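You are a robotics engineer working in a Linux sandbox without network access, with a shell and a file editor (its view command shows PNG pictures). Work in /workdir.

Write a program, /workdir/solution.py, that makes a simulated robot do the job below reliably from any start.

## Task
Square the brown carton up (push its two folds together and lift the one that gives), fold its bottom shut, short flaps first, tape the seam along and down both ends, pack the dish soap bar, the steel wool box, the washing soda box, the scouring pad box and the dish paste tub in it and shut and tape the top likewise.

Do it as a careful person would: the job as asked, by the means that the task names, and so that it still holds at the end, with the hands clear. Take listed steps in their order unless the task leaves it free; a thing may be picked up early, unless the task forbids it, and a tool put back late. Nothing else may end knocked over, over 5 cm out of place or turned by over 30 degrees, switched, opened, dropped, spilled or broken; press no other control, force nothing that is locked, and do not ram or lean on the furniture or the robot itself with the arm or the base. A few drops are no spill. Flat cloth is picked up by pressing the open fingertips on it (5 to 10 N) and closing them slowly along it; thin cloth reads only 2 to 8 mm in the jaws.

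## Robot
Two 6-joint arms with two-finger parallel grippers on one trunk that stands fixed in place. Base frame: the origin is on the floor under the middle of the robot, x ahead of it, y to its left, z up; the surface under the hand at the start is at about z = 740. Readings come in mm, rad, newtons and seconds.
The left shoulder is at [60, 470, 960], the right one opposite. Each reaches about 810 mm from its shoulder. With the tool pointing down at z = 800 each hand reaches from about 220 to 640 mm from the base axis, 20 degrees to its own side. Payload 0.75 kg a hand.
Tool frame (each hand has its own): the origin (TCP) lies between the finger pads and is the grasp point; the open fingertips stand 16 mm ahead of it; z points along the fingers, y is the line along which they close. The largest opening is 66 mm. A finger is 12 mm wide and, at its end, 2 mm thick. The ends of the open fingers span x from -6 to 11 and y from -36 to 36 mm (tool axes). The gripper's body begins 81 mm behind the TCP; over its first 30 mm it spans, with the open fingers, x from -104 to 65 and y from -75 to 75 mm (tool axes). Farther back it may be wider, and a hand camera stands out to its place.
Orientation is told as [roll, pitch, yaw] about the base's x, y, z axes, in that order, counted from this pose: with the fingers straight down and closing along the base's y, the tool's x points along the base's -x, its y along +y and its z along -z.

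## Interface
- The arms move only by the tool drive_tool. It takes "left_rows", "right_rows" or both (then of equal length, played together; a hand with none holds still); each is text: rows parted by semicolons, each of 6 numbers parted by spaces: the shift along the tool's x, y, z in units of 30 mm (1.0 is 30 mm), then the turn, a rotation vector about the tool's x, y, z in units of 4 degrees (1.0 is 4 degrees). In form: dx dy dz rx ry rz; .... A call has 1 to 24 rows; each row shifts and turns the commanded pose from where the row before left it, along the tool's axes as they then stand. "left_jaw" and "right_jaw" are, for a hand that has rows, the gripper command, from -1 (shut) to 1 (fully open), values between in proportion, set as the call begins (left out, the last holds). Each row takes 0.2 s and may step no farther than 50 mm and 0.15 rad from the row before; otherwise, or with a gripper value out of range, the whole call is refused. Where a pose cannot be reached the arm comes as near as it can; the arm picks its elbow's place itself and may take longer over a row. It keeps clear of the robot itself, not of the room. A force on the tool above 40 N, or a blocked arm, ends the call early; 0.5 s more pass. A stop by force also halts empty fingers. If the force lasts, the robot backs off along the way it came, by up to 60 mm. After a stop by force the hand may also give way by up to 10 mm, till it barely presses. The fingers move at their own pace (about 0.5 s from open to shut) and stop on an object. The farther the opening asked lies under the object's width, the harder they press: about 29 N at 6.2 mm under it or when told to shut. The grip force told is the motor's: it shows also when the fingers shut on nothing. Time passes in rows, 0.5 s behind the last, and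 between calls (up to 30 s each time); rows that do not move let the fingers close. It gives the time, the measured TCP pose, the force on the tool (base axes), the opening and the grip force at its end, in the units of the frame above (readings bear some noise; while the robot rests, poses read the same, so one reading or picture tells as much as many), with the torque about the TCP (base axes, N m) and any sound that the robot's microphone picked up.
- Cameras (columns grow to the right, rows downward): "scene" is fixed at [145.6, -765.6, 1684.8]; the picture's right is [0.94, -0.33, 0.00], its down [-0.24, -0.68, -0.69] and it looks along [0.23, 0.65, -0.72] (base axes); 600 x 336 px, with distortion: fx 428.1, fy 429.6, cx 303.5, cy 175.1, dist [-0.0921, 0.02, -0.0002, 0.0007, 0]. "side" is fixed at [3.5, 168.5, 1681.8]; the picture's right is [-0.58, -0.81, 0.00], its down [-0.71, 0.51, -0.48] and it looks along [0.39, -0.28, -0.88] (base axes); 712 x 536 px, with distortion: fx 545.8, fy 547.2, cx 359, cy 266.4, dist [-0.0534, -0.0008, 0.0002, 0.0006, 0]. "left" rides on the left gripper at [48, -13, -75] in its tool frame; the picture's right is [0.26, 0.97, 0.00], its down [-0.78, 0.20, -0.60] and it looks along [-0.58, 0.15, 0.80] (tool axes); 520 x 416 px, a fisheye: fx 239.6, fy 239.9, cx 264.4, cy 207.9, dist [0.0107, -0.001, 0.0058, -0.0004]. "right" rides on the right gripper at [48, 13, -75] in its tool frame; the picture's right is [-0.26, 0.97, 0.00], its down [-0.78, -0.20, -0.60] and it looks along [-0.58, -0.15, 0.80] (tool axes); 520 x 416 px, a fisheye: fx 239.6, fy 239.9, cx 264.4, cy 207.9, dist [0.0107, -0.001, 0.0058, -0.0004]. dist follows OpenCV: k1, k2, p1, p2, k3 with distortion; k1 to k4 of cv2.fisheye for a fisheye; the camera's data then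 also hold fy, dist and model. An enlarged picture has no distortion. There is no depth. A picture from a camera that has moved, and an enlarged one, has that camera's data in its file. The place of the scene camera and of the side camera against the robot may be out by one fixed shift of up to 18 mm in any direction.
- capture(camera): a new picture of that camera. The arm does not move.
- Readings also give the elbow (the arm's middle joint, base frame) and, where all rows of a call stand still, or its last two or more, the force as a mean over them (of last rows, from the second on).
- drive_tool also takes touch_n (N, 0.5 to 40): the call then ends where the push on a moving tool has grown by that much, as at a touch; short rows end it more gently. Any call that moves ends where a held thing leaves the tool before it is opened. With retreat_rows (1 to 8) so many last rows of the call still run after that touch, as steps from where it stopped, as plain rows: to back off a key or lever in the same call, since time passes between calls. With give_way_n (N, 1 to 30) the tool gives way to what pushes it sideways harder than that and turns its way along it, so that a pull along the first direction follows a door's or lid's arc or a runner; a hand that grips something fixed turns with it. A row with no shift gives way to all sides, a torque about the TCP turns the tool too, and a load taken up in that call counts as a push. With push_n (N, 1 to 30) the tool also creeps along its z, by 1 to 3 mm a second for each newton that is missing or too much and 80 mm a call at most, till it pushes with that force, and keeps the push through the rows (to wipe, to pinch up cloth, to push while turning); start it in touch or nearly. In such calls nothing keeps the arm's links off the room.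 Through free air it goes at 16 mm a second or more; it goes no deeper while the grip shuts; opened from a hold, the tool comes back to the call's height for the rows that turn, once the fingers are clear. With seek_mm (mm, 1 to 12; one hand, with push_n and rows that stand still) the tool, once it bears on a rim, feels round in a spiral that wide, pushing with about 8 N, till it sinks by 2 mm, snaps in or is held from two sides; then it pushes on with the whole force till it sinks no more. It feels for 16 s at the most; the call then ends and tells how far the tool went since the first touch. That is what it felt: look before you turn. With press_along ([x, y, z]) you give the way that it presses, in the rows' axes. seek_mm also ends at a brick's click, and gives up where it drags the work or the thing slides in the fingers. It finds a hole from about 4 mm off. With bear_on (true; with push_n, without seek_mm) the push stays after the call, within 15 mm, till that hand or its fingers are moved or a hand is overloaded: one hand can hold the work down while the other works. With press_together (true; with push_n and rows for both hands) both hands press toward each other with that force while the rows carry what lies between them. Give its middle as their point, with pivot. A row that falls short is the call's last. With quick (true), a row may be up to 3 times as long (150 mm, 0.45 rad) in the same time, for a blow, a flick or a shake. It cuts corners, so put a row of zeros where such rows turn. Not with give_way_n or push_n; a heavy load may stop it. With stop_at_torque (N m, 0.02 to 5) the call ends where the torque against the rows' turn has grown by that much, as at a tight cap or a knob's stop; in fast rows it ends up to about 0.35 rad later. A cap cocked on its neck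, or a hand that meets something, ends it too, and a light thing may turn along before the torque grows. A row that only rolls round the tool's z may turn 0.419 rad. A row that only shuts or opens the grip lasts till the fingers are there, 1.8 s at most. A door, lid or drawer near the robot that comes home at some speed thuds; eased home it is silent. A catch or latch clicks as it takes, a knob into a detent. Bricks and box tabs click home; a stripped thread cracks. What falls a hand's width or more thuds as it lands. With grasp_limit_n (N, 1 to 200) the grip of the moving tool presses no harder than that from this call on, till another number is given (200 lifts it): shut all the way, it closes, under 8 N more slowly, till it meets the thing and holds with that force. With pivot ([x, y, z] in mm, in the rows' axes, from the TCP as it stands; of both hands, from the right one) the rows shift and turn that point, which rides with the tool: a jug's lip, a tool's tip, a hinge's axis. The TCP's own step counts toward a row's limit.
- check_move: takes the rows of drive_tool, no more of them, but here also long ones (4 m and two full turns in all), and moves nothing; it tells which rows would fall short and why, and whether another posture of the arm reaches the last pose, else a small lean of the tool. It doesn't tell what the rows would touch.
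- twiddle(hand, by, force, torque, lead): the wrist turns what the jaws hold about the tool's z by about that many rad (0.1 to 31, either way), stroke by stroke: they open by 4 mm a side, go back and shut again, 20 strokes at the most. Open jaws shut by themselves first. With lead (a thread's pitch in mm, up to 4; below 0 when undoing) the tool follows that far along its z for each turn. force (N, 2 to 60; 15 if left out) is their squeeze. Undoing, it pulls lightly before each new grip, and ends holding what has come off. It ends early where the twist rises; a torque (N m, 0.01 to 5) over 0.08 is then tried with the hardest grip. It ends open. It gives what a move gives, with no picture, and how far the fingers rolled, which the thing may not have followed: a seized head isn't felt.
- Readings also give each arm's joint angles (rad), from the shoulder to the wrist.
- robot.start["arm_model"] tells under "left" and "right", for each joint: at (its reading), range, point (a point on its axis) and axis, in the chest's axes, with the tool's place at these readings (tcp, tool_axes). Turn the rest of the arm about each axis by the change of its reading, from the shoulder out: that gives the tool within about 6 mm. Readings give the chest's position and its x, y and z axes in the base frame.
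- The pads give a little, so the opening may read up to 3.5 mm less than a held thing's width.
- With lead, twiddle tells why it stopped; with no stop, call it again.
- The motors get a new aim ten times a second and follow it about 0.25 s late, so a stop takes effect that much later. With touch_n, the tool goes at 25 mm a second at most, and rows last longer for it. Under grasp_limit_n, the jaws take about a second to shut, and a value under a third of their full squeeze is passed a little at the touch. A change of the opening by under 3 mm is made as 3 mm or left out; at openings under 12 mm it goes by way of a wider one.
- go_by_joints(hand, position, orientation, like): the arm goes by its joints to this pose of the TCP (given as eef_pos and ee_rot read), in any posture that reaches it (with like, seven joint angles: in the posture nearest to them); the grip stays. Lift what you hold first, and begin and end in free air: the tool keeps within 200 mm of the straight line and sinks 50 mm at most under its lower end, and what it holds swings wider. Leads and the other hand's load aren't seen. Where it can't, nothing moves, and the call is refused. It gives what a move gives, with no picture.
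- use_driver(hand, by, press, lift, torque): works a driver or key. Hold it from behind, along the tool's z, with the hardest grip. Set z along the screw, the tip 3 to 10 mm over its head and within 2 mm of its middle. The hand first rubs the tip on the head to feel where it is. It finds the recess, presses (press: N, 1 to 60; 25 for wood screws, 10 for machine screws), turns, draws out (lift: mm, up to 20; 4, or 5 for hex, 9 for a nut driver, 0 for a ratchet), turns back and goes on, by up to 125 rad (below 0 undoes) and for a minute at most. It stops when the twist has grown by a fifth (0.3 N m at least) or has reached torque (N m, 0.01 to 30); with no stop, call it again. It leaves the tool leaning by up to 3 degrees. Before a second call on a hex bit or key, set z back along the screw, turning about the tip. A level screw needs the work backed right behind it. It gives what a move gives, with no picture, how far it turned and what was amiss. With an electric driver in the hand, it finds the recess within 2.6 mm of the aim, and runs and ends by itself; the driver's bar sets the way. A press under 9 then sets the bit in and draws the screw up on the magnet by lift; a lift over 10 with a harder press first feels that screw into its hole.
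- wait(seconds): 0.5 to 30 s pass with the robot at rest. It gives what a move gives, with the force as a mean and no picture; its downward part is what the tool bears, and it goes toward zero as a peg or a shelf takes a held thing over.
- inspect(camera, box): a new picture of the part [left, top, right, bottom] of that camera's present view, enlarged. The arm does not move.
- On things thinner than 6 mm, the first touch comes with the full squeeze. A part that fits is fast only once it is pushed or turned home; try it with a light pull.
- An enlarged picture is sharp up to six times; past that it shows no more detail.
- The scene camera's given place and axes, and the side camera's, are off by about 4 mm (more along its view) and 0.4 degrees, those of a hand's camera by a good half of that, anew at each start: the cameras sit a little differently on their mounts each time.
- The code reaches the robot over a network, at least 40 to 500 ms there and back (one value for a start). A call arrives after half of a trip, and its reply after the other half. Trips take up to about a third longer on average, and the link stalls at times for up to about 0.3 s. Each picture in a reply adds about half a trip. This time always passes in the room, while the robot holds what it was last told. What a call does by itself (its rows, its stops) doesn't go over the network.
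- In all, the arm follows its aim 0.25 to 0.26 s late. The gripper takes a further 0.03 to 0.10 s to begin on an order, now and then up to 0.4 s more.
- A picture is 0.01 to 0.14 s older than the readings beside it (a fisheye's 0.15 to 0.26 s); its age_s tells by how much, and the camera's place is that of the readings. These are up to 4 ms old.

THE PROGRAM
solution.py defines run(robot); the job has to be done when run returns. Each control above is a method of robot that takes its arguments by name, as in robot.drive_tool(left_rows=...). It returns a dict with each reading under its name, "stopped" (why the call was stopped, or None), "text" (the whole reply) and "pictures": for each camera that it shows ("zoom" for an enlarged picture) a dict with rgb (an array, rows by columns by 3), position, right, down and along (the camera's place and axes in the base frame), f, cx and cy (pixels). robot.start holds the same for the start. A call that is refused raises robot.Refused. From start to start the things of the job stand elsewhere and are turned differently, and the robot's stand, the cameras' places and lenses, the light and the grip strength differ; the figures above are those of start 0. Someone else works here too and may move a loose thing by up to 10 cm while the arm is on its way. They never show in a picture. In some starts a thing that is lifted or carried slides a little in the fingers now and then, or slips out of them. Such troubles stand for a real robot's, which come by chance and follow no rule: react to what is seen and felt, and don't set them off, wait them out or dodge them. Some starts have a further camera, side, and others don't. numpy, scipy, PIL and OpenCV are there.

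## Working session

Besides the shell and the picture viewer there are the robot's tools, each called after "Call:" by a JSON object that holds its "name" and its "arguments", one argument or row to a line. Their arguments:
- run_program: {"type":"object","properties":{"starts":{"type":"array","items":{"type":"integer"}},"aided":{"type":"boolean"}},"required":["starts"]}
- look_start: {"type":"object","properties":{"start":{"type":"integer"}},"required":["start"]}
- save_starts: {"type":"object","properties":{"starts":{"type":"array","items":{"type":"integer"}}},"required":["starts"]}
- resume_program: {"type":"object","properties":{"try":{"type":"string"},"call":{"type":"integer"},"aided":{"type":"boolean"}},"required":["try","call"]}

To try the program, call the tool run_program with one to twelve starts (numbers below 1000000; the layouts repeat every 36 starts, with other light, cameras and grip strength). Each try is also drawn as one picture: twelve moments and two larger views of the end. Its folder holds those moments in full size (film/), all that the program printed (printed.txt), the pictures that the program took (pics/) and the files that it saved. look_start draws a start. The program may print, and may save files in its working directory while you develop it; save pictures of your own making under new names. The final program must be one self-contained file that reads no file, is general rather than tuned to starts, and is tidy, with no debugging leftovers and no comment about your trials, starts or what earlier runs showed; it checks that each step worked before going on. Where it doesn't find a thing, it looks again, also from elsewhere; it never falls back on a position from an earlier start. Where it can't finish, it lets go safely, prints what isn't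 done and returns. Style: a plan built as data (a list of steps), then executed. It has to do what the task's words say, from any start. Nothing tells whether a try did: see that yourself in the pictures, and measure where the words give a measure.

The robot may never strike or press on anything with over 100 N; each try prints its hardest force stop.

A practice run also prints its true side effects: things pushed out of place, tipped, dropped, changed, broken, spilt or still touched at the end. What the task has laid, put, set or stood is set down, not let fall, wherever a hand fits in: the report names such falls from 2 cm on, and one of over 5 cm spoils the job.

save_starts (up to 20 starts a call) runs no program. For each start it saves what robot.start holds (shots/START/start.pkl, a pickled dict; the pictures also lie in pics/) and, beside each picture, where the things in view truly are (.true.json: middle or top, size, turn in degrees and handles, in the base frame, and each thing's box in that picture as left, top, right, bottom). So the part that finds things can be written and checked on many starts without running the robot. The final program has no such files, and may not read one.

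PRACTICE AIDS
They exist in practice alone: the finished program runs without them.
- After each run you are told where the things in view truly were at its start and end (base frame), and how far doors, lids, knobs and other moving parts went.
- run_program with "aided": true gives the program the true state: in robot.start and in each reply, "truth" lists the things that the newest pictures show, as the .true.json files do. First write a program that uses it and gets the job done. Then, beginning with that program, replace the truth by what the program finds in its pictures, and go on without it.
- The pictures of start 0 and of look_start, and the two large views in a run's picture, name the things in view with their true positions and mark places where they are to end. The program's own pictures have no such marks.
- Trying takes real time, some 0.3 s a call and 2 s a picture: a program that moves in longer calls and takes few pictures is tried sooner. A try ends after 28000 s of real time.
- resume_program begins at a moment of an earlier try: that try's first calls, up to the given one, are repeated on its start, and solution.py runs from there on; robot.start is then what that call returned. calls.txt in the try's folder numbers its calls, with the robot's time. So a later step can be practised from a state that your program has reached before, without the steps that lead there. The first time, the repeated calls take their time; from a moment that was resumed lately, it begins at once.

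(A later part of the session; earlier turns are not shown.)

Call:
{"name": "run_program", "arguments": {
  "starts": [4034,4074,4112,4150,4187,4226,4265,4303,4342,4383,4421,4460]
}}

```text
start 4034: the program ran to its end; ended at 1236 s after 630 calls; force stops 0; side effects: none; picture: runs/082_start4034/film.png
truly, at the start (base frame, mm): brown carton middle [428.0, 188.0, 742.0], turned -81.0 degrees; dish soap bar middle [295.0, -149.0, 755.0], turned -92.0 degrees; brown carton inside top [384.0, 181.0, 813.0], turned -81.0 degrees; steel wool box middle [367.0, -133.0, 760.0], turned -97.0 degrees; washing soda box middle [455.0, -132.0, 758.0], turned -64.0 degrees; scouring pad box middle [537.0, -155.0, 759.0], turned -91.0 degrees; dish paste tub middle [642.0, -218.0, 759.0], turned 102.0 degrees; brown carton left bottom flap middle [342.0, 205.0, 748.0], turned to 0.0 degrees (shut 90.0, open 0.0); brown carton left wall middle [423.0, 218.0, 748.0], turned to 2.0 degrees (shut 90.0, open 0.0); brown carton front bottom flap middle [343.0, 175.0, 742.0], turned to 0.0 degrees (shut 90.0, open 0.0); brown carton left top flap middle [505.0, 231.0, 748.0], turned to 0.0 degrees (shut 90.0, open 0.0); brown carton front top flap middle [513.0, 202.0, 742.0], turned to 0.0 degrees (shut 90.0, open 0.0); brown carton back bottom flap middle [365.0, 36.0, 751.0], turned to 0.0 degrees (shut 90.0, open 0.0); brown carton back wall middle [450.0, 50.0, 751.0], turned to 178.0 degrees (shut 90.0, open 0.0); folded blue t-shirt middle [411.0, -324.0, 770.0], turned -89.0 degrees; folded cream t-shirt middle [417.0, -318.0, 750.0], turned -91.0 degrees
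truly, at the end (base frame, mm): brown carton middle [395.0, 67.0, 792.0], turned -42.0 degrees; dish soap bar middle [317.0, 65.0, 762.0], turned -133.0 degrees; brown carton inside top [346.0, 14.0, 748.0], turned -42.0 degrees; steel wool box middle [414.0, -26.0, 805.0], turned -130.0 degrees; washing soda box middle [371.0, 27.0, 761.0], turned -131.0 degrees; scouring pad box middle [407.0, -22.0, 766.0], turned -133.0 degrees; dish paste tub middle [368.0, 28.0, 798.0], turned 126.0 degrees; brown carton right top flap middle [397.0, -34.0, 839.0], turned to 90.0 degrees (shut 90.0, open 0.0); brown carton back top flap middle [327.0, -17.0, 843.0], turned to 90.2 degrees (shut 90.0, open 0.0); brown carton left top flap middle [301.0, 58.0, 839.0], turned to 90.0 degrees (shut 90.0, open 0.0); brown carton front top flap middle [371.0, 41.0, 843.0], turned to 90.3 degrees (shut 90.0, open 0.0); brown carton back wall middle [303.0, -43.0, 792.0], turned to 92.6 degrees (shut 90.0, open 0.0); brown carton right wall middle [424.0, -57.0, 792.0], turned to 87.4 degrees (shut 90.0, open 0.0); folded blue t-shirt middle [411.0, -324.0, 770.0], turned -89.0 degrees; brown carton left wall middle [273.0, 80.0, 792.0], turned to 87.4 degrees (shut 90.0, open 0.0); folded cream t-shirt middle [417.0, -318.0, 750.0], turned -91.0 degrees
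truly, parts that move: brown carton left bottom flap turns from 90 (shut) to 0 (open) degrees: 0 at the start, 0 to 146.6 on the way, 89.7 at the end; brown carton left wall turns from 90 (shut) to 0 (open) degrees: 2 at the start, 2 to 135 on the way, 87.4 at the end; brown carton front bottom flap turns from 90 (shut) to 0 (open) degrees: 0 at the start, -1.5 to 90.4 on the way, 90 at the end; brown carton left top flap turns from 90 (shut) to 0 (open) degrees: 0 at the start, 0 to 147.6 on the way, 90 at the end; brown carton front top flap turns from 90 (shut) to 0 (open) degrees: 0 at the start, -1.3 to 90.4 on the way, 90.3 at the end; brown carton back bottom flap turns from 90 (shut) to 0 (open) degrees: 0 at the start, -7.5 to 90.4 on the way, 90 at the end; brown carton back wall turns from 90 (shut) to 0 (open) degrees: 178 at the start, 45 to 178 on the way, 92.6 at the end; brown carton right bottom flap turns from 90 (shut) to 0 (open) degrees: -0 at the start, -0 to 147.2 on the way, 89.7 at the end
Could not pack the washing soda box between them: a move was stopped: stopped in row 8 (right hand): the held thing left the tool; the commanded pose is now the measured one
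The carton is packed and taped.

start 4074: the program ran to its end; ended at 1233 s after 624 calls; force stops 0; side effects: none; picture: runs/082_start4074/film.png
truly, at the start (base frame, mm): brown carton middle [447.0, 86.0, 742.0], turned -99.0 degrees; dish soap bar middle [324.0, -193.0, 755.0], turned -88.0 degrees; brown carton inside top [403.0, 93.0, 813.0], turned -99.0 degrees; steel wool box middle [453.0, -222.0, 760.0], turned 88.0 degrees; washing soda box middle [539.0, -233.0, 758.0], turned -70.0 degrees; scouring pad box middle [725.0, -344.0, 759.0], turned -178.0 degrees; dish paste tub middle [646.0, -201.0, 759.0], turned 163.0 degrees; brown carton left bottom flap middle [371.0, 129.0, 748.0], turned to 0.0 degrees (shut 90.0, open 0.0); brown carton front bottom flap middle [362.0, 100.0, 742.0], turned to 0.0 degrees (shut 90.0, open 0.0); brown carton left wall middle [452.0, 116.0, 748.0], turned to 2.0 degrees (shut 90.0, open 0.0); brown carton back bottom flap middle [340.0, -38.0, 751.0], turned to 0.0 degrees (shut 90.0, open 0.0); brown carton back wall middle [425.0, -52.0, 751.0], turned to 178.0 degrees (shut 90.0, open 0.0); brown carton left top flap middle [533.0, 103.0, 748.0], turned to 0.0 degrees (shut 90.0, open 0.0); brown carton front top flap middle [533.0, 73.0, 742.0], turned to 0.0 degrees (shut 90.0, open 0.0); brown carton back top flap middle [511.0, -65.0, 751.0], turned to 0.0 degrees (shut 90.0, open 0.0); folded blue t-shirt middle [461.0, -424.0, 770.0], turned -89.0 degrees
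truly, at the end (base frame, mm): brown carton middle [424.0, 81.0, 792.0], turned -47.0 degrees; dish soap bar middle [351.0, 82.0, 762.0], turned -141.0 degrees; brown carton inside top [372.0, 32.0, 748.0], turned -47.0 degrees; steel wool box middle [432.0, -4.0, 805.0], turned 43.0 degrees; washing soda box middle [399.0, 47.0, 761.0], turned -137.0 degrees; scouring pad box middle [429.0, -6.0, 766.0], turned -140.0 degrees; dish paste tub middle [390.0, 52.0, 798.0], turned 179.0 degrees; brown carton left top flap middle [330.0, 79.0, 839.0], turned to 90.0 degrees (shut 90.0, open 0.0); brown carton back top flap middle [350.0, 3.0, 843.0], turned to 90.1 degrees (shut 90.0, open 0.0); brown carton right top flap middle [418.0, -19.0, 839.0], turned to 90.0 degrees (shut 90.0, open 0.0); brown carton front top flap middle [398.0, 57.0, 843.0], turned to 90.3 degrees (shut 90.0, open 0.0); brown carton left wall middle [304.0, 104.0, 792.0], turned to 87.3 degrees (shut 90.0, open 0.0); brown carton back wall middle [324.0, -22.0, 792.0], turned to 92.7 degrees (shut 90.0, open 0.0); brown carton right wall middle [444.0, -44.0, 792.0], turned to 87.3 degrees (shut 90.0, open 0.0); brown carton left bottom flap middle [330.0, 79.0, 745.0], turned to 89.7 degrees (shut 90.0, open 0.0); folded blue t-shirt middle [461.0, -424.0, 770.0], turned -89.0 degrees
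truly, parts that move: brown carton left bottom flap turns from 90 (shut) to 0 (open) degrees: 0 at the start, 0 to 147.8 on the way, 89.7 at the end; brown carton front bottom flap turns from 90 (shut) to 0 (open) degrees: 0 at the start, 0 to 90.4 on the way, 90 at the end; brown carton left wall turns from 90 (shut) to 0 (open) degrees: 2 at the start, 2 to 135 on the way, 87.3 at the end; brown carton back bottom flap turns from 90 (shut) to 0 (open) degrees: 0 at the start, -10.5 to 90.4 on the way, 90 at the end; brown carton back wall turns from 90 (shut) to 0 (open) degrees: 178 at the start, 45 to 178 on the way, 92.7 at the end; brown carton left top flap turns from 90 (shut) to 0 (open) degrees: 0 at the start, 0 to 147.2 on the way, 90 at the end; brown carton front top flap turns from 90 (shut) to 0 (open) degrees: 0 at the start, -1.5 to 90.4 on the way, 90.3 at the end; brown carton back top flap turns from 90 (shut) to 0 (open) degrees: 0 at the start, -0.4 to 90.4 on the way, 90.1 at the end
Could not pack the washing soda box between them: a move was stopped: stopped in row 5 (right hand): the held thing left the tool; the commanded pose is now the measured one
The carton is packed and taped.

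start 4112: the program ran to its end; ended at 1210 s after 640 calls; force stops 0; side effects: none; picture: runs/082_start4112/film.png
truly, at the start (base frame, mm): brown carton middle [449.0, 155.0, 742.0], turned -77.0 degrees; dish soap bar middle [328.0, -123.0, 755.0], turned -84.0 degrees; brown carton inside top [405.0, 145.0, 813.0], turned -77.0 degrees; steel wool box middle [411.0, -150.0, 760.0], turned -84.0 degrees; washing soda box middle [534.0, -158.0, 758.0], turned 81.0 degrees; scouring pad box middle [724.0, -210.0, 759.0], turned 122.0 degrees; dish paste tub middle [618.0, -151.0, 759.0], turned -69.0 degrees; brown carton left bottom flap middle [362.0, 166.0, 748.0], turned to 0.0 degrees (shut 90.0, open 0.0); brown carton front bottom flap middle [365.0, 135.0, 742.0], turned to 0.0 degrees (shut 90.0, open 0.0); brown carton left wall middle [442.0, 184.0, 748.0], turned to 2.0 degrees (shut 90.0, open 0.0); brown carton back bottom flap middle [396.0, -1.0, 751.0], turned to 0.0 degrees (shut 90.0, open 0.0); purple t-shirt middle [537.0, -555.0, 762.0], its own corners (two of the hem, then the upper outer ends) [[504.0, -575.0, 746.0], [485.0, -564.0, 742.0], [557.0, -608.0, 743.0], [466.0, -507.0, 741.0]], the middle of its top edge [580.0, -538.0, 744.0], 25% lying open; brown carton back wall middle [480.0, 19.0, 751.0], turned to 178.0 degrees (shut 90.0, open 0.0); brown carton left top flap middle [522.0, 203.0, 748.0], turned to 0.0 degrees (shut 90.0, open 0.0); brown carton front top flap middle [533.0, 174.0, 742.0], turned to 0.0 degrees (shut 90.0, open 0.0); brown carton back top flap middle [564.0, 38.0, 751.0], turned to 0.0 degrees (shut 90.0, open 0.0)
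truly, at the end (base frame, mm): brown carton middle [396.0, 66.0, 792.0], turned -45.0 degrees; steel wool box middle [413.0, -26.0, 805.0], turned -132.0 degrees; washing soda box middle [370.0, 33.0, 761.0], turned 44.0 degrees; scouring pad box middle [401.0, -21.0, 766.0], turned -144.0 degrees; dish paste tub middle [369.0, 32.0, 798.0], turned -44.0 degrees; brown carton right top flap middle [394.0, -35.0, 839.0], turned to 90.0 degrees (shut 90.0, open 0.0); brown carton back top flap middle [325.0, -15.0, 843.0], turned to 90.2 degrees (shut 90.0, open 0.0); brown carton left top flap middle [302.0, 60.0, 839.0], turned to 90.0 degrees (shut 90.0, open 0.0); brown carton front top flap middle [371.0, 41.0, 843.0], turned to 90.3 degrees (shut 90.0, open 0.0); brown carton back wall middle [300.0, -40.0, 792.0], turned to 92.6 degrees (shut 90.0, open 0.0); brown carton right wall middle [420.0, -59.0, 792.0], turned to 87.4 degrees (shut 90.0, open 0.0); brown carton left wall middle [275.0, 84.0, 792.0], turned to 87.4 degrees (shut 90.0, open 0.0); folded blue t-shirt middle [436.0, -339.0, 770.0], turned -89.0 degrees; folded cream t-shirt middle [442.0, -334.0, 750.0], turned -92.0 degrees; brown carton back bottom flap middle [325.0, -15.0, 742.0], turned to 90.0 degrees (shut 90.0, open 0.0); brown carton left bottom flap middle [302.0, 60.0, 745.0], turned to 89.7 degrees (shut 90.0, open 0.0)
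truly, parts that move: brown carton left bottom flap turns from 90 (shut) to 0 (open) degrees: 0 at the start, 0 to 146.5 on the way, 89.7 at the end; brown carton front bottom flap turns from 90 (shut) to 0 (open) degrees: 0 at the start, -1.5 to 90.4 on the way, 90 at the end; brown carton left wall turns from 90 (shut) to 0 (open) degrees: 2 at the start, 2 to 135 on the way, 87.4 at the end; brown carton back bottom flap turns from 90 (shut) to 0 (open) degrees: 0 at the start, -6.8 to 90.4 on the way, 90 at the end; brown carton back wall turns from 90 (shut) to 0 (open) degrees: 178 at the start, 45 to 178 on the way, 92.6 at the end; brown carton left top flap turns from 90 (shut) to 0 (open) degrees: 0 at the start, 0 to 147 on the way, 90 at the end; brown carton front top flap turns from 90 (shut) to 0 (open) degrees: 0 at the start, -0.9 to 90.3 on the way, 90.3 at the end; brown carton back top flap turns from 90 (shut) to 0 (open) degrees: 0 at the start, -0.1 to 90.4 on the way, 90.2 at the end
The carton is packed and taped.

start 4150: the program ran to its end; ended at 1214 s after 622 calls; force stops 0; side effects: none; picture: runs/082_start4150/film.png
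truly, at the start (base frame, mm): brown carton middle [373.0, 193.0, 742.0], turned -81.0 degrees; dish soap bar middle [320.0, -115.0, 755.0], turned 85.0 degrees; brown carton inside top [329.0, 186.0, 813.0], turned -81.0 degrees; steel wool box middle [407.0, -114.0, 760.0], turned 84.0 degrees; washing soda box middle [475.0, -113.0, 758.0], turned -90.0 degrees; scouring pad box middle [629.0, -116.0, 759.0], turned -62.0 degrees; dish paste tub middle [674.0, -222.0, 759.0], turned -164.0 degrees; brown carton left wall middle [368.0, 222.0, 748.0], turned to 2.0 degrees (shut 90.0, open 0.0); brown carton left bottom flap middle [287.0, 210.0, 748.0], turned to 0.0 degrees (shut 90.0, open 0.0); brown carton left top flap middle [450.0, 235.0, 748.0], turned to 0.0 degrees (shut 90.0, open 0.0); brown carton front bottom flap middle [288.0, 179.0, 742.0], turned to 0.0 degrees (shut 90.0, open 0.0); brown carton front top flap middle [458.0, 206.0, 742.0], turned to 0.0 degrees (shut 90.0, open 0.0); brown carton back wall middle [395.0, 55.0, 751.0], turned to 178.0 degrees (shut 90.0, open 0.0); brown carton back bottom flap middle [309.0, 41.0, 751.0], turned to 0.0 degrees (shut 90.0, open 0.0); brown carton back top flap middle [480.0, 68.0, 751.0], turned to 0.0 degrees (shut 90.0, open 0.0); brown carton right wall middle [399.0, 25.0, 744.0], turned to 2.0 degrees (shut 90.0, open 0.0)
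truly, at the end (base frame, mm): brown carton middle [392.0, 61.0, 792.0], turned -44.0 degrees; dish soap bar middle [322.0, 56.0, 762.0], turned 42.0 degrees; brown carton inside top [342.0, 9.0, 748.0], turned -44.0 degrees; steel wool box middle [410.0, -32.0, 805.0], turned 48.0 degrees; washing soda box middle [366.0, 27.0, 761.0], turned -138.0 degrees; scouring pad box middle [401.0, -30.0, 766.0], turned -131.0 degrees; dish paste tub middle [363.0, 24.0, 798.0], turned -141.0 degrees; brown carton right top flap middle [391.0, -40.0, 839.0], turned to 90.0 degrees (shut 90.0, open 0.0); brown carton back top flap middle [321.0, -21.0, 843.0], turned to 90.1 degrees (shut 90.0, open 0.0); brown carton left top flap middle [298.0, 54.0, 839.0], turned to 90.0 degrees (shut 90.0, open 0.0); brown carton front top flap middle [367.0, 35.0, 843.0], turned to 90.3 degrees (shut 90.0, open 0.0); brown carton back wall middle [296.0, -47.0, 792.0], turned to 92.6 degrees (shut 90.0, open 0.0); brown carton right wall middle [417.0, -64.0, 792.0], turned to 87.4 degrees (shut 90.0, open 0.0); brown carton left wall middle [271.0, 78.0, 792.0], turned to 87.4 degrees (shut 90.0, open 0.0); folded blue t-shirt middle [461.0, -324.0, 770.0], turned -89.0 degrees; folded cream t-shirt middle [467.0, -318.0, 750.0], turned -91.0 degrees
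truly, parts that move: brown carton left wall turns from 90 (shut) to 0 (open) degrees: 2 at the start, 2 to 135 on the way, 87.4 at the end; brown carton left bottom flap turns from 90 (shut) to 0 (open) degrees: 0 at the start, 0 to 146.8 on the way, 89.7 at the end; brown carton left top flap turns from 90 (shut) to 0 (open) degrees: 0 at the start, 0 to 147.2 on the way, 90 at the end; brown carton front bottom flap turns from 90 (shut) to 0 (open) degrees: 0 at the start, -1.5 to 90.4 on the way, 90 at the end; brown carton front top flap turns from 90 (shut) to 0 (open) degrees: 0 at the start, -0.7 to 90.4 on the way, 90.3 at the end; brown carton back wall turns from 90 (shut) to 0 (open) degrees: 178 at the start, 45 to 178 on the way, 92.6 at the end; brown carton back bottom flap turns from 90 (shut) to 0 (open) degrees: 0 at the start, -6.3 to 90.4 on the way, 90 at the end; brown carton back top flap turns from 90 (shut) to 0 (open) degrees: 0 at the start, -0.4 to 90.4 on the way, 90.1 at the end
The carton is packed and taped.

start 4187: the program ran to its end; ended at 1057 s after 545 calls; force stops 0; side effects: none; picture: runs/082_start4187/film.png
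truly, at the start (base frame, mm): brown carton middle [468.0, 74.0, 742.0], turned -82.0 degrees; dish soap bar middle [335.0, -228.0, 755.0], turned -75.0 degrees; brown carton inside top [424.0, 68.0, 813.0], turned -82.0 degrees; steel wool box middle [430.0, -227.0, 760.0], turned -89.0 degrees; washing soda box middle [501.0, -244.0, 758.0], turned -93.0 degrees; scouring pad box middle [583.0, -211.0, 759.0], turned -82.0 degrees; dish paste tub middle [722.0, -247.0, 759.0], turned -78.0 degrees; folded blue t-shirt middle [461.0, -424.0, 770.0], turned -89.0 degrees; folded cream t-shirt middle [467.0, -419.0, 750.0], turned -91.0 degrees; brown carton right bottom flap middle [411.0, -106.0, 744.0], turned to -0.0 degrees (shut 90.0, open 0.0); brown carton right wall middle [492.0, -94.0, 744.0], turned to 2.0 degrees (shut 90.0, open 0.0); brown carton back bottom flap middle [402.0, -77.0, 751.0], turned to 0.0 degrees (shut 90.0, open 0.0); brown carton left bottom flap middle [383.0, 92.0, 748.0], turned to 0.0 degrees (shut 90.0, open 0.0); brown carton back wall middle [488.0, -64.0, 751.0], turned to 178.0 degrees (shut 90.0, open 0.0); brown carton front bottom flap middle [383.0, 62.0, 742.0], turned to 0.0 degrees (shut 90.0, open 0.0); brown carton back top flap middle [573.0, -52.0, 751.0], turned to 0.0 degrees (shut 90.0, open 0.0)
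truly, at the end (base frame, mm): brown carton middle [395.0, 69.0, 792.0], turned -44.0 degrees; dish soap bar middle [319.0, 66.0, 762.0], turned -136.0 degrees; brown carton inside top [346.0, 18.0, 748.0], turned -44.0 degrees; steel wool box middle [415.0, -21.0, 805.0], turned -131.0 degrees; washing soda box middle [369.0, 35.0, 761.0], turned -132.0 degrees; scouring pad box middle [404.0, -21.0, 766.0], turned -134.0 degrees; dish paste tub middle [369.0, 36.0, 798.0], turned -51.0 degrees; brown carton right top flap middle [395.0, -31.0, 839.0], turned to 90.0 degrees (shut 90.0, open 0.0); brown carton back top flap middle [325.0, -12.0, 843.0], turned to 90.2 degrees (shut 90.0, open 0.0); brown carton left top flap middle [301.0, 62.0, 839.0], turned to 90.0 degrees (shut 90.0, open 0.0); brown carton front top flap middle [371.0, 44.0, 843.0], turned to 90.3 degrees (shut 90.0, open 0.0); brown carton back wall middle [300.0, -38.0, 792.0], turned to 92.4 degrees (shut 90.0, open 0.0); brown carton right wall middle [421.0, -55.0, 792.0], turned to 87.6 degrees (shut 90.0, open 0.0); brown carton left wall middle [274.0, 86.0, 792.0], turned to 87.6 degrees (shut 90.0, open 0.0); brown carton right bottom flap middle [395.0, -31.0, 745.0], turned to 89.7 degrees (shut 90.0, open 0.0); brown carton back bottom flap middle [325.0, -12.0, 742.0], turned to 90.0 degrees (shut 90.0, open 0.0)
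truly, parts that move: brown carton right bottom flap turns from 90 (shut) to 0 (open) degrees: -0 at the start, -0 to 147.4 on the way, 89.7 at the end; brown carton right wall turns from 90 (shut) to 0 (open) degrees: 2 at the start, 2 to 135 on the way, 87.6 at the end; brown carton back bottom flap turns from 90 (shut) to 0 (open) degrees: 0 at the start, -9.2 to 90.4 on the way, 90 at the end; brown carton left bottom flap turns from 90 (shut) to 0 (open) degrees: 0 at the start, 0 to 147.4 on the way, 89.7 at the end; brown carton back wall turns from 90 (shut) to 0 (open) degrees: 178 at the start, 45 to 178 on the way, 92.4 at the end; brown carton front bottom flap turns from 90 (shut) to 0 (open) degrees: 0 at the start, 0 to 90.4 on the way, 90 at the end; brown carton back top flap turns from 90 (shut) to 0 (open) degrees: 0 at the start, -0.1 to 90.4 on the way, 90.2 at the end; brown carton left wall turns from 90 (shut) to 0 (open) degrees: 2 at the start, 2 to 135 on the way, 87.6 at the end
The carton is packed and taped.

start 4226: the program ran to its end; ended at 1399 s after 605 calls; force stops 0; side effects: none; picture: runs/082_start4226/film.png
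truly, at the start (base frame, mm): dish soap bar middle [304.0, -124.0, 755.0], turned -89.0 degrees; brown carton inside top [395.0, 184.0, 813.0], turned -124.0 degrees; steel wool box middle [396.0, -147.0, 760.0], turned -91.0 degrees; washing soda box middle [469.0, -135.0, 758.0], turned -75.0 degrees; scouring pad box middle [584.0, -113.0, 759.0], turned -124.0 degrees; dish paste tub middle [697.0, -209.0, 759.0], turned -80.0 degrees; brown carton back bottom flap middle [282.0, 90.0, 751.0], turned to 0.0 degrees (shut 90.0, open 0.0); brown carton front bottom flap middle [360.0, 207.0, 742.0], turned to 0.0 degrees (shut 90.0, open 0.0); brown carton back wall middle [354.0, 43.0, 751.0], turned to 178.0 degrees (shut 90.0, open 0.0); brown carton left bottom flap middle [380.0, 230.0, 748.0], turned to 0.0 degrees (shut 90.0, open 0.0); brown carton right bottom flap middle [269.0, 63.0, 744.0], turned to -0.0 degrees (shut 90.0, open 0.0); brown carton left wall middle [448.0, 184.0, 748.0], turned to 2.0 degrees (shut 90.0, open 0.0); brown carton right wall middle [338.0, 17.0, 744.0], turned to 2.0 degrees (shut 90.0, open 0.0); brown carton back top flap middle [426.0, -5.0, 751.0], turned to 0.0 degrees (shut 90.0, open 0.0); purple t-shirt middle [487.0, -555.0, 762.0], its own corners (two of the hem, then the upper outer ends) [[454.0, -575.0, 746.0], [435.0, -564.0, 742.0], [507.0, -608.0, 743.0], [416.0, -507.0, 741.0]], the middle of its top edge [530.0, -538.0, 744.0], 25% lying open; brown carton front top flap middle [504.0, 111.0, 742.0], turned to 0.0 degrees (shut 90.0, open 0.0)
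truly, at the end (base frame, mm): brown carton middle [386.0, 61.0, 792.0], turned -44.0 degrees; dish soap bar middle [313.0, 55.0, 762.0], turned -138.0 degrees; brown carton inside top [336.0, 10.0, 748.0], turned -44.0 degrees; steel wool box middle [403.0, -31.0, 805.0], turned -132.0 degrees; washing soda box middle [362.0, 27.0, 761.0], turned -135.0 degrees; scouring pad box middle [395.0, -27.0, 766.0], turned -133.0 degrees; dish paste tub middle [361.0, 26.0, 798.0], turned -56.0 degrees; brown carton right top flap middle [385.0, -40.0, 839.0], turned to 90.0 degrees (shut 90.0, open 0.0); brown carton back top flap middle [315.0, -20.0, 843.0], turned to 90.0 degrees (shut 90.0, open 0.0); brown carton left top flap middle [292.0, 55.0, 839.0], turned to 90.0 degrees (shut 90.0, open 0.0); brown carton back wall middle [290.0, -46.0, 792.0], turned to 92.6 degrees (shut 90.0, open 0.0); brown carton right wall middle [411.0, -63.0, 792.0], turned to 87.4 degrees (shut 90.0, open 0.0); brown carton front top flap middle [361.0, 36.0, 843.0], turned to 90.3 degrees (shut 90.0, open 0.0); folded blue t-shirt middle [411.0, -324.0, 770.0], turned -89.0 degrees; brown carton left wall middle [265.0, 79.0, 792.0], turned to 87.4 degrees (shut 90.0, open 0.0); folded cream t-shirt middle [417.0, -319.0, 750.0], turned -91.0 degrees
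truly, parts that move: brown carton back bottom flap turns from 90 (shut) to 0 (open) degrees: 0 at the start, -5.8 to 90.4 on the way, 90 at the end; brown carton front bottom flap turns from 90 (shut) to 0 (open) degrees: 0 at the start, -1.5 to 90.4 on the way, 90 at the end; brown carton back wall turns from 90 (shut) to 0 (open) degrees: 178 at the start, 45 to 178 on the way, 92.6 at the end; brown carton left bottom flap turns from 90 (shut) to 0 (open) degrees: 0 at the start, 0 to 146.9 on the way, 89.7 at the end; brown carton right bottom flap turns from 90 (shut) to 0 (open) degrees: -0 at the start, -0 to 146.9 on the way, 89.7 at the end; brown carton left wall turns from 90 (shut) to 0 (open) degrees: 2 at the start, 2 to 135 on the way, 87.4 at the end; brown carton right wall turns from 90 (shut) to 0 (open) degrees: 2 at the start, 2 to 135 on the way, 87.4 at the end; brown carton back top flap turns from 90 (shut) to 0 (open) degrees: 0 at the start, -0.3 to 90.6 on the way, 90 at the end
The carton is packed and taped.

start 4265: the program ran to its end; ended at 1167 s after 561 calls; force stops 0; side effects: none; picture: runs/082_start4265/film.png
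truly, at the start (base frame, mm): brown carton middle [441.0, 70.0, 742.0], turned -90.0 degrees; dish soap bar middle [337.0, -246.0, 755.0], turned -16.0 degrees; brown carton inside top [396.0, 70.0, 813.0], turned -90.0 degrees; steel wool box middle [502.0, -214.0, 760.0], turned 159.0 degrees; washing soda box middle [674.0, -329.0, 758.0], turned 170.0 degrees; scouring pad box middle [587.0, -255.0, 759.0], turned -91.0 degrees; dish paste tub middle [706.0, -243.0, 759.0], turned -161.0 degrees; brown carton left bottom flap middle [359.0, 100.0, 748.0], turned to 0.0 degrees (shut 90.0, open 0.0); brown carton front bottom flap middle [355.0, 70.0, 742.0], turned to 0.0 degrees (shut 90.0, open 0.0); brown carton left wall middle [441.0, 100.0, 748.0], turned to 2.0 degrees (shut 90.0, open 0.0); brown carton back bottom flap middle [355.0, -70.0, 751.0], turned to 0.0 degrees (shut 90.0, open 0.0); brown carton right bottom flap middle [359.0, -100.0, 744.0], turned to -0.0 degrees (shut 90.0, open 0.0); brown carton back wall middle [441.0, -70.0, 751.0], turned to 178.0 degrees (shut 90.0, open 0.0); brown carton right wall middle [441.0, -100.0, 744.0], turned to 2.0 degrees (shut 90.0, open 0.0); brown carton left top flap middle [523.0, 100.0, 748.0], turned to 0.0 degrees (shut 90.0, open 0.0); brown carton front top flap middle [527.0, 70.0, 742.0], turned to 0.0 degrees (shut 90.0, open 0.0)
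truly, at the end (base frame, mm): brown carton middle [391.0, 66.0, 792.0], turned -44.0 degrees; dish soap bar middle [316.0, 62.0, 762.0], turned 45.0 degrees; brown carton inside top [341.0, 15.0, 748.0], turned -44.0 degrees; steel wool box middle [409.0, -25.0, 805.0], turned -132.0 degrees; washing soda box middle [364.0, 35.0, 761.0], turned -139.0 degrees; scouring pad box middle [402.0, -17.0, 766.0], turned -134.0 degrees; dish paste tub middle [362.0, 31.0, 798.0], turned -134.0 degrees; brown carton right top flap middle [389.0, -35.0, 839.0], turned to 90.0 degrees (shut 90.0, open 0.0); brown carton back top flap middle [320.0, -16.0, 843.0], turned to 90.1 degrees (shut 90.0, open 0.0); brown carton left top flap middle [296.0, 60.0, 839.0], turned to 90.0 degrees (shut 90.0, open 0.0); brown carton right wall middle [416.0, -58.0, 792.0], turned to 87.3 degrees (shut 90.0, open 0.0); brown carton back wall middle [295.0, -41.0, 792.0], turned to 92.7 degrees (shut 90.0, open 0.0); brown carton front top flap middle [366.0, 41.0, 843.0], turned to 90.3 degrees (shut 90.0, open 0.0); brown carton left wall middle [270.0, 83.0, 792.0], turned to 87.3 degrees (shut 90.0, open 0.0); brown carton right bottom flap middle [389.0, -35.0, 745.0], turned to 89.7 degrees (shut 90.0, open 0.0); brown carton back bottom flap middle [320.0, -16.0, 742.0], turned to 90.0 degrees (shut 90.0, open 0.0)
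truly, parts that move: brown carton left bottom flap turns from 90 (shut) to 0 (open) degrees: 0 at the start, 0 to 147.4 on the way, 89.7 at the end; brown carton front bottom flap turns from 90 (shut) to 0 (open) degrees: 0 at the start, 0 to 90.4 on the way, 90 at the end; brown carton left wall turns from 90 (shut) to 0 (open) degrees: 2 at the start, 2 to 135 on the way, 87.3 at the end; brown carton back bottom flap turns from 90 (shut) to 0 (open) degrees: 0 at the start, -9.9 to 90.4 on the way, 90 at the end; brown carton right bottom flap turns from 90 (shut) to 0 (open) degrees: -0 at the start, -0 to 147.4 on the way, 89.7 at the end; brown carton back wall turns from 90 (shut) to 0 (open) degrees: 178 at the start, 45 to 178 on the way, 92.7 at the end; brown carton right wall turns from 90 (shut) to 0 (open) degrees: 2 at the start, 2 to 135 on the way, 87.3 at the end; brown carton left top flap turns from 90 (shut) to 0 (open) degrees: 0 at the start, 0 to 147.3 on the way, 90 at the end
The carton is packed and taped.

start 4303: the program ran to its end; ended at 1065 s after 510 calls; force stops 0; side effects: ct wool was dropped, not set down; picture: runs/082_start4303/film.png
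truly, at the start (base frame, mm): brown carton middle [443.0, 45.0, 742.0], turned -108.0 degrees; dish soap bar middle [300.0, -280.0, 755.0], turned -88.0 degrees; brown carton inside top [401.0, 59.0, 813.0], turned -108.0 degrees; steel wool box middle [378.0, -301.0, 760.0], turned -90.0 degrees; washing soda box middle [452.0, -291.0, 758.0], turned -92.0 degrees; scouring pad box middle [531.0, -293.0, 759.0], turned -91.0 degrees; dish paste tub middle [631.0, -305.0, 759.0], turned 160.0 degrees; folded blue t-shirt middle [411.0, -474.0, 770.0], turned -89.0 degrees; folded cream t-shirt middle [417.0, -469.0, 750.0], turned -91.0 degrees; brown carton right top flap middle [469.0, -142.0, 744.0], turned to -0.0 degrees (shut 90.0, open 0.0); brown carton back top flap middle [482.0, -114.0, 751.0], turned to 0.0 degrees (shut 90.0, open 0.0); brown carton left bottom flap middle [374.0, 100.0, 748.0], turned to 0.0 degrees (shut 90.0, open 0.0); brown carton front bottom flap middle [361.0, 72.0, 742.0], turned to 0.0 degrees (shut 90.0, open 0.0); brown carton right wall middle [390.0, -116.0, 744.0], turned to 2.0 degrees (shut 90.0, open 0.0); brown carton back bottom flap middle [317.0, -61.0, 751.0], turned to 0.0 degrees (shut 90.0, open 0.0); brown carton back wall middle [400.0, -88.0, 751.0], turned to 178.0 degrees (shut 90.0, open 0.0)
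truly, at the end (base frame, mm): brown carton middle [307.0, 88.0, 792.0], turned 1.0 degrees; dish soap bar middle [259.0, 35.0, 762.0], turned -90.0 degrees; brown carton inside top [308.0, 16.0, 748.0], turned 1.0 degrees; steel wool box middle [388.0, -281.0, 765.0], turned 19.0 degrees; washing soda box middle [315.0, 46.0, 762.0], turned -89.0 degrees; scouring pad box middle [374.0, 37.0, 766.0], turned -88.0 degrees; dish paste tub middle [631.0, -305.0, 759.0], turned 160.0 degrees; brown carton back top flap middle [316.0, -56.0, 879.0], turned to 0.2 degrees (shut 90.0, open 0.0); brown carton front top flap middle [307.0, 88.0, 879.0], turned to -0.6 degrees (shut 90.0, open 0.0); brown carton right top flap middle [413.0, 18.0, 875.0], turned to 0.0 degrees (shut 90.0, open 0.0); brown carton left top flap middle [210.0, 14.0, 875.0], turned to 1.4 degrees (shut 90.0, open 0.0); brown carton back wall middle [316.0, -56.0, 792.0], turned to 92.8 degrees (shut 90.0, open 0.0); brown carton right wall middle [413.0, 17.0, 792.0], turned to 87.2 degrees (shut 90.0, open 0.0); brown carton left wall middle [210.0, 14.0, 792.0], turned to 87.2 degrees (shut 90.0, open 0.0); brown carton back bottom flap middle [315.0, -20.0, 742.0], turned to 90.1 degrees (shut 90.0, open 0.0); brown carton front bottom flap middle [308.0, 52.0, 742.0], turned to 90.2 degrees (shut 90.0, open 0.0)
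truly, parts that move: brown carton right top flap turns from 90 (shut) to 0 (open) degrees: -0 at the start, -0 to -0 on the way, 0 at the end; brown carton back top flap turns from 90 (shut) to 0 (open) degrees: 0 at the start, -0.1 to 7.4 on the way, 0.2 at the end; brown carton left bottom flap turns from 90 (shut) to 0 (open) degrees: 0 at the start, 0 to 147.8 on the way, 89.9 at the end; brown carton front bottom flap turns from 90 (shut) to 0 (open) degrees: 0 at the start, 0 to 90.4 on the way, 90.2 at the end; brown carton right wall turns from 90 (shut) to 0 (open) degrees: 2 at the start, 2 to 135 on the way, 87.2 at the end; brown carton back bottom flap turns from 90 (shut) to 0 (open) degrees: 0 at the start, -10.1 to 90.4 on the way, 90.1 at the end; brown carton back wall turns from 90 (shut) to 0 (open) degrees: 178 at the start, 45 to 178 on the way, 92.8 at the end; brown carton right bottom flap turns from 90 (shut) to 0 (open) degrees: -0 at the start, -0 to 147.8 on the way, 89.9 at the end
Could not pack the steel wool box on the scouring pads: the steel wool box has fallen beside the carton
Could not pack the steel wool box on the scouring pads: the steel wool box does not lie flat
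Could not pack the steel wool box on the scouring pads: the steel wool box does not lie flat
Not done: pack the steel wool box on the scouring pads; pack the dish paste tub on the washing soda; place the carton for closing; fold the short top flaps; lay the tape gun ready for the top; fold the long top flaps; take the tape gun for the top; tape the top; lay the tape gun down after the top; see the top taped without gaps; put the tape gun back

start 4342: the program ran to its end; ended at 670 s after 286 calls; force stops 3, the hardest at 46 N; side effects: none; picture: runs/082_start4342/film.png
truly, at the start (base frame, mm): dish soap bar middle [331.0, -239.0, 755.0], turned -134.0 degrees; brown carton inside top [426.0, 101.0, 813.0], turned -100.0 degrees; steel wool box middle [426.0, -202.0, 760.0], turned -106.0 degrees; washing soda box middle [507.0, -212.0, 758.0], turned -96.0 degrees; scouring pad box middle [587.0, -255.0, 759.0], turned -91.0 degrees; dish paste tub middle [686.0, -267.0, 759.0], turned 128.0 degrees; brown carton front bottom flap middle [385.0, 109.0, 742.0], turned to 0.0 degrees (shut 90.0, open 0.0); brown carton left bottom flap middle [394.0, 138.0, 748.0], turned to 0.0 degrees (shut 90.0, open 0.0); brown carton back bottom flap middle [360.0, -29.0, 751.0], turned to 0.0 degrees (shut 90.0, open 0.0); brown carton left wall middle [475.0, 123.0, 748.0], turned to 2.0 degrees (shut 90.0, open 0.0); brown carton right bottom flap middle [359.0, -59.0, 744.0], turned to -0.0 degrees (shut 90.0, open 0.0); brown carton back wall middle [445.0, -44.0, 751.0], turned to 178.0 degrees (shut 90.0, open 0.0); brown carton right wall middle [440.0, -74.0, 744.0], turned to 2.0 degrees (shut 90.0, open 0.0); brown carton left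 top flap middle [556.0, 109.0, 748.0], turned to 0.0 degrees (shut 90.0, open 0.0); brown carton front top flap middle [555.0, 78.0, 742.0], turned to 0.0 degrees (shut 90.0, open 0.0); brown carton back top flap middle [530.0, -60.0, 751.0], turned to 0.0 degrees (shut 90.0, open 0.0)
truly, at the end (base frame, mm): brown carton middle [655.0, -258.0, 861.0], turned 62.0 degrees; dish soap bar middle [331.0, -239.0, 755.0], turned -134.0 degrees; brown carton inside top [591.0, -225.0, 906.0], turned 62.0 degrees; steel wool box middle [639.0, -414.0, 760.0], turned -174.0 degrees; washing soda box middle [407.0, -298.0, 758.0], turned 155.0 degrees; scouring pad box middle [656.0, -342.0, 759.0], turned 161.0 degrees; dish paste tub middle [686.0, -267.0, 759.0], turned 128.0 degrees; brown carton back bottom flap middle [555.0, -203.0, 933.0], turned to 54.3 degrees (shut 90.0, open 0.0); brown carton left bottom flap middle [562.0, -283.0, 908.0], turned to 89.1 degrees (shut 90.0, open 0.0); brown carton back wall middle [529.0, -189.0, 861.0], turned to 91.2 degrees (shut 90.0, open 0.0); brown carton left wall middle [544.0, -314.0, 861.0], turned to 88.8 degrees (shut 90.0, open 0.0); brown carton front bottom flap middle [634.0, -247.0, 938.0], turned to 42.4 degrees (shut 90.0, open 0.0); brown carton right bottom flap middle [622.0, -165.0, 909.0], turned to 88.9 degrees (shut 90.0, open 0.0); red tape gun middle [401.0, 53.0, 789.0], turned -112.0 degrees; brown carton back top flap middle [528.0, -189.0, 775.0], turned to -0.1 degrees (shut 90.0, open 0.0); brown carton left top flap middle [544.0, -314.0, 779.0], turned to -0.3 degrees (shut 90.0, open 0.0)
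truly, parts that move: brown carton front bottom flap turns from 90 (shut) to 0 (open) degrees: 0 at the start, 0 to 90.4 on the way, 42.4 at the end; brown carton left bottom flap turns from 90 (shut) to 0 (open) degrees: 0 at the start, 0 to 147.2 on the way, 89.1 at the end; brown carton back bottom flap turns from 90 (shut) to 0 (open) degrees: 0 at the start, -8.4 to 92.5 on the way, 54.3 at the end; brown carton left wall turns from 90 (shut) to 0 (open) degrees: 2 at the start, 2 to 135 on the way, 88.8 at the end; brown carton right bottom flap turns from 90 (shut) to 0 (open) degrees: -0 at the start, -0 to 147.2 on the way, 88.9 at the end; brown carton back wall turns from 90 (shut) to 0 (open) degrees: 178 at the start, 45 to 178 on the way, 91.2 at the end; brown carton right wall turns from 90 (shut) to 0 (open) degrees: 2 at the start, 2 to 135 on the way, 88.8 at the end; brown carton left top flap turns from 90 (shut) to 0 (open) degrees: 0 at the start, -0.3 to 0 on the way, -0.3 at the end
Could not tape the bottom: no tape comes off the roll
Could not lay the tape gun ready for the bottom: the standing carton was not found
Could not lay the tape gun ready for the bottom: the standing carton was not found
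Could not lay the tape gun ready for the bottom: the standing carton was not found
Not done: lay the tape gun ready for the bottom; fold the long bottom flaps; take the tape gun for the bottom; tape the bottom; lay the tape gun down after the bottom; see the bottom taped without gaps; turn the carton over; place it for packing; pack the dish soap bar at the left end; pack the scouring pad box at the right end; pack the washing soda box between them; pack the steel wool box on the scouring pads; pack the dish paste tub on the washing soda; place the carton for closing; fold the short top flaps; lay the tape gun ready for the top; fold the long top flaps; take the tape gun for the top; tape the top; lay the tape gun down after the top; see the top taped without gaps; put the tape gun back

start 4383: the program ran to its end; ended at 1107 s after 536 calls; force stops 0; side effects: none; picture: runs/082_start4383/film.png
truly, at the start (base frame, mm): brown carton middle [460.0, 78.0, 742.0], turned -84.0 degrees; dish soap bar middle [315.0, -224.0, 755.0], turned 101.0 degrees; brown carton inside top [416.0, 73.0, 813.0], turned -84.0 degrees; steel wool box middle [414.0, -238.0, 760.0], turned -116.0 degrees; washing soda box middle [521.0, -219.0, 758.0], turned 24.0 degrees; scouring pad box middle [661.0, -220.0, 759.0], turned 3.0 degrees; dish paste tub middle [636.0, -380.0, 759.0], turned 19.0 degrees; brown carton left bottom flap middle [375.0, 100.0, 748.0], turned to 0.0 degrees (shut 90.0, open 0.0); brown carton front bottom flap middle [374.0, 69.0, 742.0], turned to 0.0 degrees (shut 90.0, open 0.0); brown carton right bottom flap middle [395.0, -100.0, 744.0], turned to -0.0 degrees (shut 90.0, open 0.0); brown carton left wall middle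 [457.0, 108.0, 748.0], turned to 2.0 degrees (shut 90.0, open 0.0); brown carton back bottom flap middle [388.0, -70.0, 751.0], turned to 0.0 degrees (shut 90.0, open 0.0); brown carton right wall middle [477.0, -92.0, 744.0], turned to 2.0 degrees (shut 90.0, open 0.0); brown carton back wall middle [474.0, -62.0, 751.0], turned to 178.0 degrees (shut 90.0, open 0.0); folded blue t-shirt middle [461.0, -424.0, 770.0], turned -89.0 degrees; folded cream t-shirt middle [467.0, -419.0, 750.0], turned -91.0 degrees
truly, at the end (base frame, mm): brown carton middle [395.0, 68.0, 792.0], turned -44.0 degrees; dish soap bar middle [317.0, 64.0, 762.0], turned 46.0 degrees; brown carton inside top [345.0, 16.0, 748.0], turned -44.0 degrees; steel wool box middle [411.0, -21.0, 805.0], turned -132.0 degrees; washing soda box middle [369.0, 35.0, 761.0], turned 44.0 degrees; scouring pad box middle [402.0, -16.0, 766.0], turned 50.0 degrees; dish paste tub middle [366.0, 33.0, 798.0], turned 57.0 degrees; brown carton right top flap middle [395.0, -33.0, 839.0], turned to 90.0 degrees (shut 90.0, open 0.0); brown carton back top flap middle [325.0, -14.0, 843.0], turned to 90.1 degrees (shut 90.0, open 0.0); brown carton left top flap middle [301.0, 61.0, 839.0], turned to 90.0 degrees (shut 90.0, open 0.0); brown carton front top flap middle [370.0, 42.0, 843.0], turned to 90.3 degrees (shut 90.0, open 0.0); brown carton back wall middle [300.0, -40.0, 792.0], turned to 92.7 degrees (shut 90.0, open 0.0); brown carton right wall middle [421.0, -57.0, 792.0], turned to 87.3 degrees (shut 90.0, open 0.0); brown carton left wall middle [274.0, 84.0, 792.0], turned to 87.3 degrees (shut 90.0, open 0.0); brown carton right bottom flap middle [395.0, -33.0, 745.0], turned to 89.7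 degrees (shut 90.0, open 0.0); brown carton back bottom flap middle [325.0, -14.0, 742.0], turned to 90.0 degrees (shut 90.0, open 0.0)
truly, parts that move: brown carton left bottom flap turns from 90 (shut) to 0 (open) degrees: 0 at the start, 0 to 147.9 on the way, 89.7 at the end; brown carton front bottom flap turns from 90 (shut) to 0 (open) degrees: 0 at the start, 0 to 90.4 on the way, 90 at the end; brown carton right bottom flap turns from 90 (shut) to 0 (open) degrees: -0 at the start, -0 to 147.7 on the way, 89.7 at the end; brown carton left wall turns from 90 (shut) to 0 (open) degrees: 2 at the start, 2 to 135 on the way, 87.3 at the end; brown carton back bottom flap turns from 90 (shut) to 0 (open) degrees: 0 at the start, -9.7 to 90.4 on the way, 90 at the end; brown carton right wall turns from 90 (shut) to 0 (open) degrees: 2 at the start, 2 to 135 on the way, 87.3 at the end; brown carton back wall turns from 90 (shut) to 0 (open) degrees: 178 at the start, 45 to 178 on the way, 92.7 at the end; brown carton left top flap turns from 90 (shut) to 0 (open) degrees: 0 at the start, 0 to 147.5 on the way, 90 at the end
The carton is packed and taped.

start 4421: the program ran to its end; ended at 725 s after 328 calls; force stops 0; side effects: none; picture: runs/082_start4421/film.png
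truly, at the start (base frame, mm): brown carton middle [418.0, 60.0, 742.0], turned -63.0 degrees; dish soap bar middle [330.0, -236.0, 755.0], turned -141.0 degrees; brown carton inside top [378.0, 40.0, 813.0], turned -63.0 degrees; steel wool box middle [425.0, -255.0, 760.0], turned -92.0 degrees; washing soda box middle [509.0, -222.0, 758.0], turned -113.0 degrees; scouring pad box middle [593.0, -255.0, 759.0], turned -88.0 degrees; dish paste tub middle [716.0, -270.0, 759.0], turned 28.0 degrees; brown carton left bottom flap middle [331.0, 50.0, 748.0], turned to 0.0 degrees (shut 90.0, open 0.0); brown carton left wall middle [404.0, 86.0, 748.0], turned to 2.0 degrees (shut 90.0, open 0.0); brown carton front bottom flap middle [341.0, 21.0, 742.0], turned to 0.0 degrees (shut 90.0, open 0.0); brown carton left top flap middle [478.0, 123.0, 748.0], turned to 0.0 degrees (shut 90.0, open 0.0); brown carton front top flap middle [495.0, 98.0, 742.0], turned to 0.0 degrees (shut 90.0, open 0.0); brown carton back bottom flap middle [403.0, -104.0, 751.0], turned to 0.0 degrees (shut 90.0, open 0.0); brown carton back wall middle [480.0, -66.0, 751.0], turned to 178.0 degrees (shut 90.0, open 0.0); brown carton right bottom flap middle [420.0, -129.0, 744.0], turned to -0.0 degrees (shut 90.0, open 0.0); brown carton right wall middle [494.0, -93.0, 744.0], turned to 2.0 degrees (shut 90.0, open 0.0)
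truly, at the end (base frame, mm): brown carton middle [371.0, -36.0, 742.0], turned 140.0 degrees; dish soap bar middle [304.0, -241.0, 755.0], turned -150.0 degrees; brown carton inside top [400.0, -2.0, 813.0], turned 140.0 degrees; steel wool box middle [398.0, -298.0, 760.0], turned -87.0 degrees; washing soda box middle [648.0, -411.0, 758.0], turned -154.0 degrees; scouring pad box middle [633.0, -330.0, 759.0], turned -166.0 degrees; dish paste tub middle [712.0, -294.0, 759.0], turned 16.0 degrees; brown carton back top flap middle [311.0, -98.0, 886.0], turned to -0.9 degrees (shut 90.0, open 0.0); brown carton back wall middle [366.0, -32.0, 885.0], turned to 92.7 degrees (shut 90.0, open 0.0); brown carton left top flap middle [393.0, -162.0, 814.0], turned to 1.4 degrees (shut 90.0, open 0.0); brown carton left wall middle [447.0, -99.0, 814.0], turned to 87.3 degrees (shut 90.0, open 0.0); brown carton back bottom flap middle [413.0, 23.0, 857.0], turned to 52.9 degrees (shut 90.0, open 0.0); brown carton left bottom flap middle [450.0, -40.0, 812.0], turned to 89.6 degrees (shut 90.0, open 0.0); brown carton right top flap middle [238.0, -32.0, 813.0], turned to 0.2 degrees (shut 90.0, open 0.0); brown carton right bottom flap middle [349.0, 45.0, 815.0], turned to 88.7 degrees (shut 90.0, open 0.0); brown carton right wall middle [291.0, 32.0, 814.0], turned to 87.3 degrees (shut 90.0, open 0.0)
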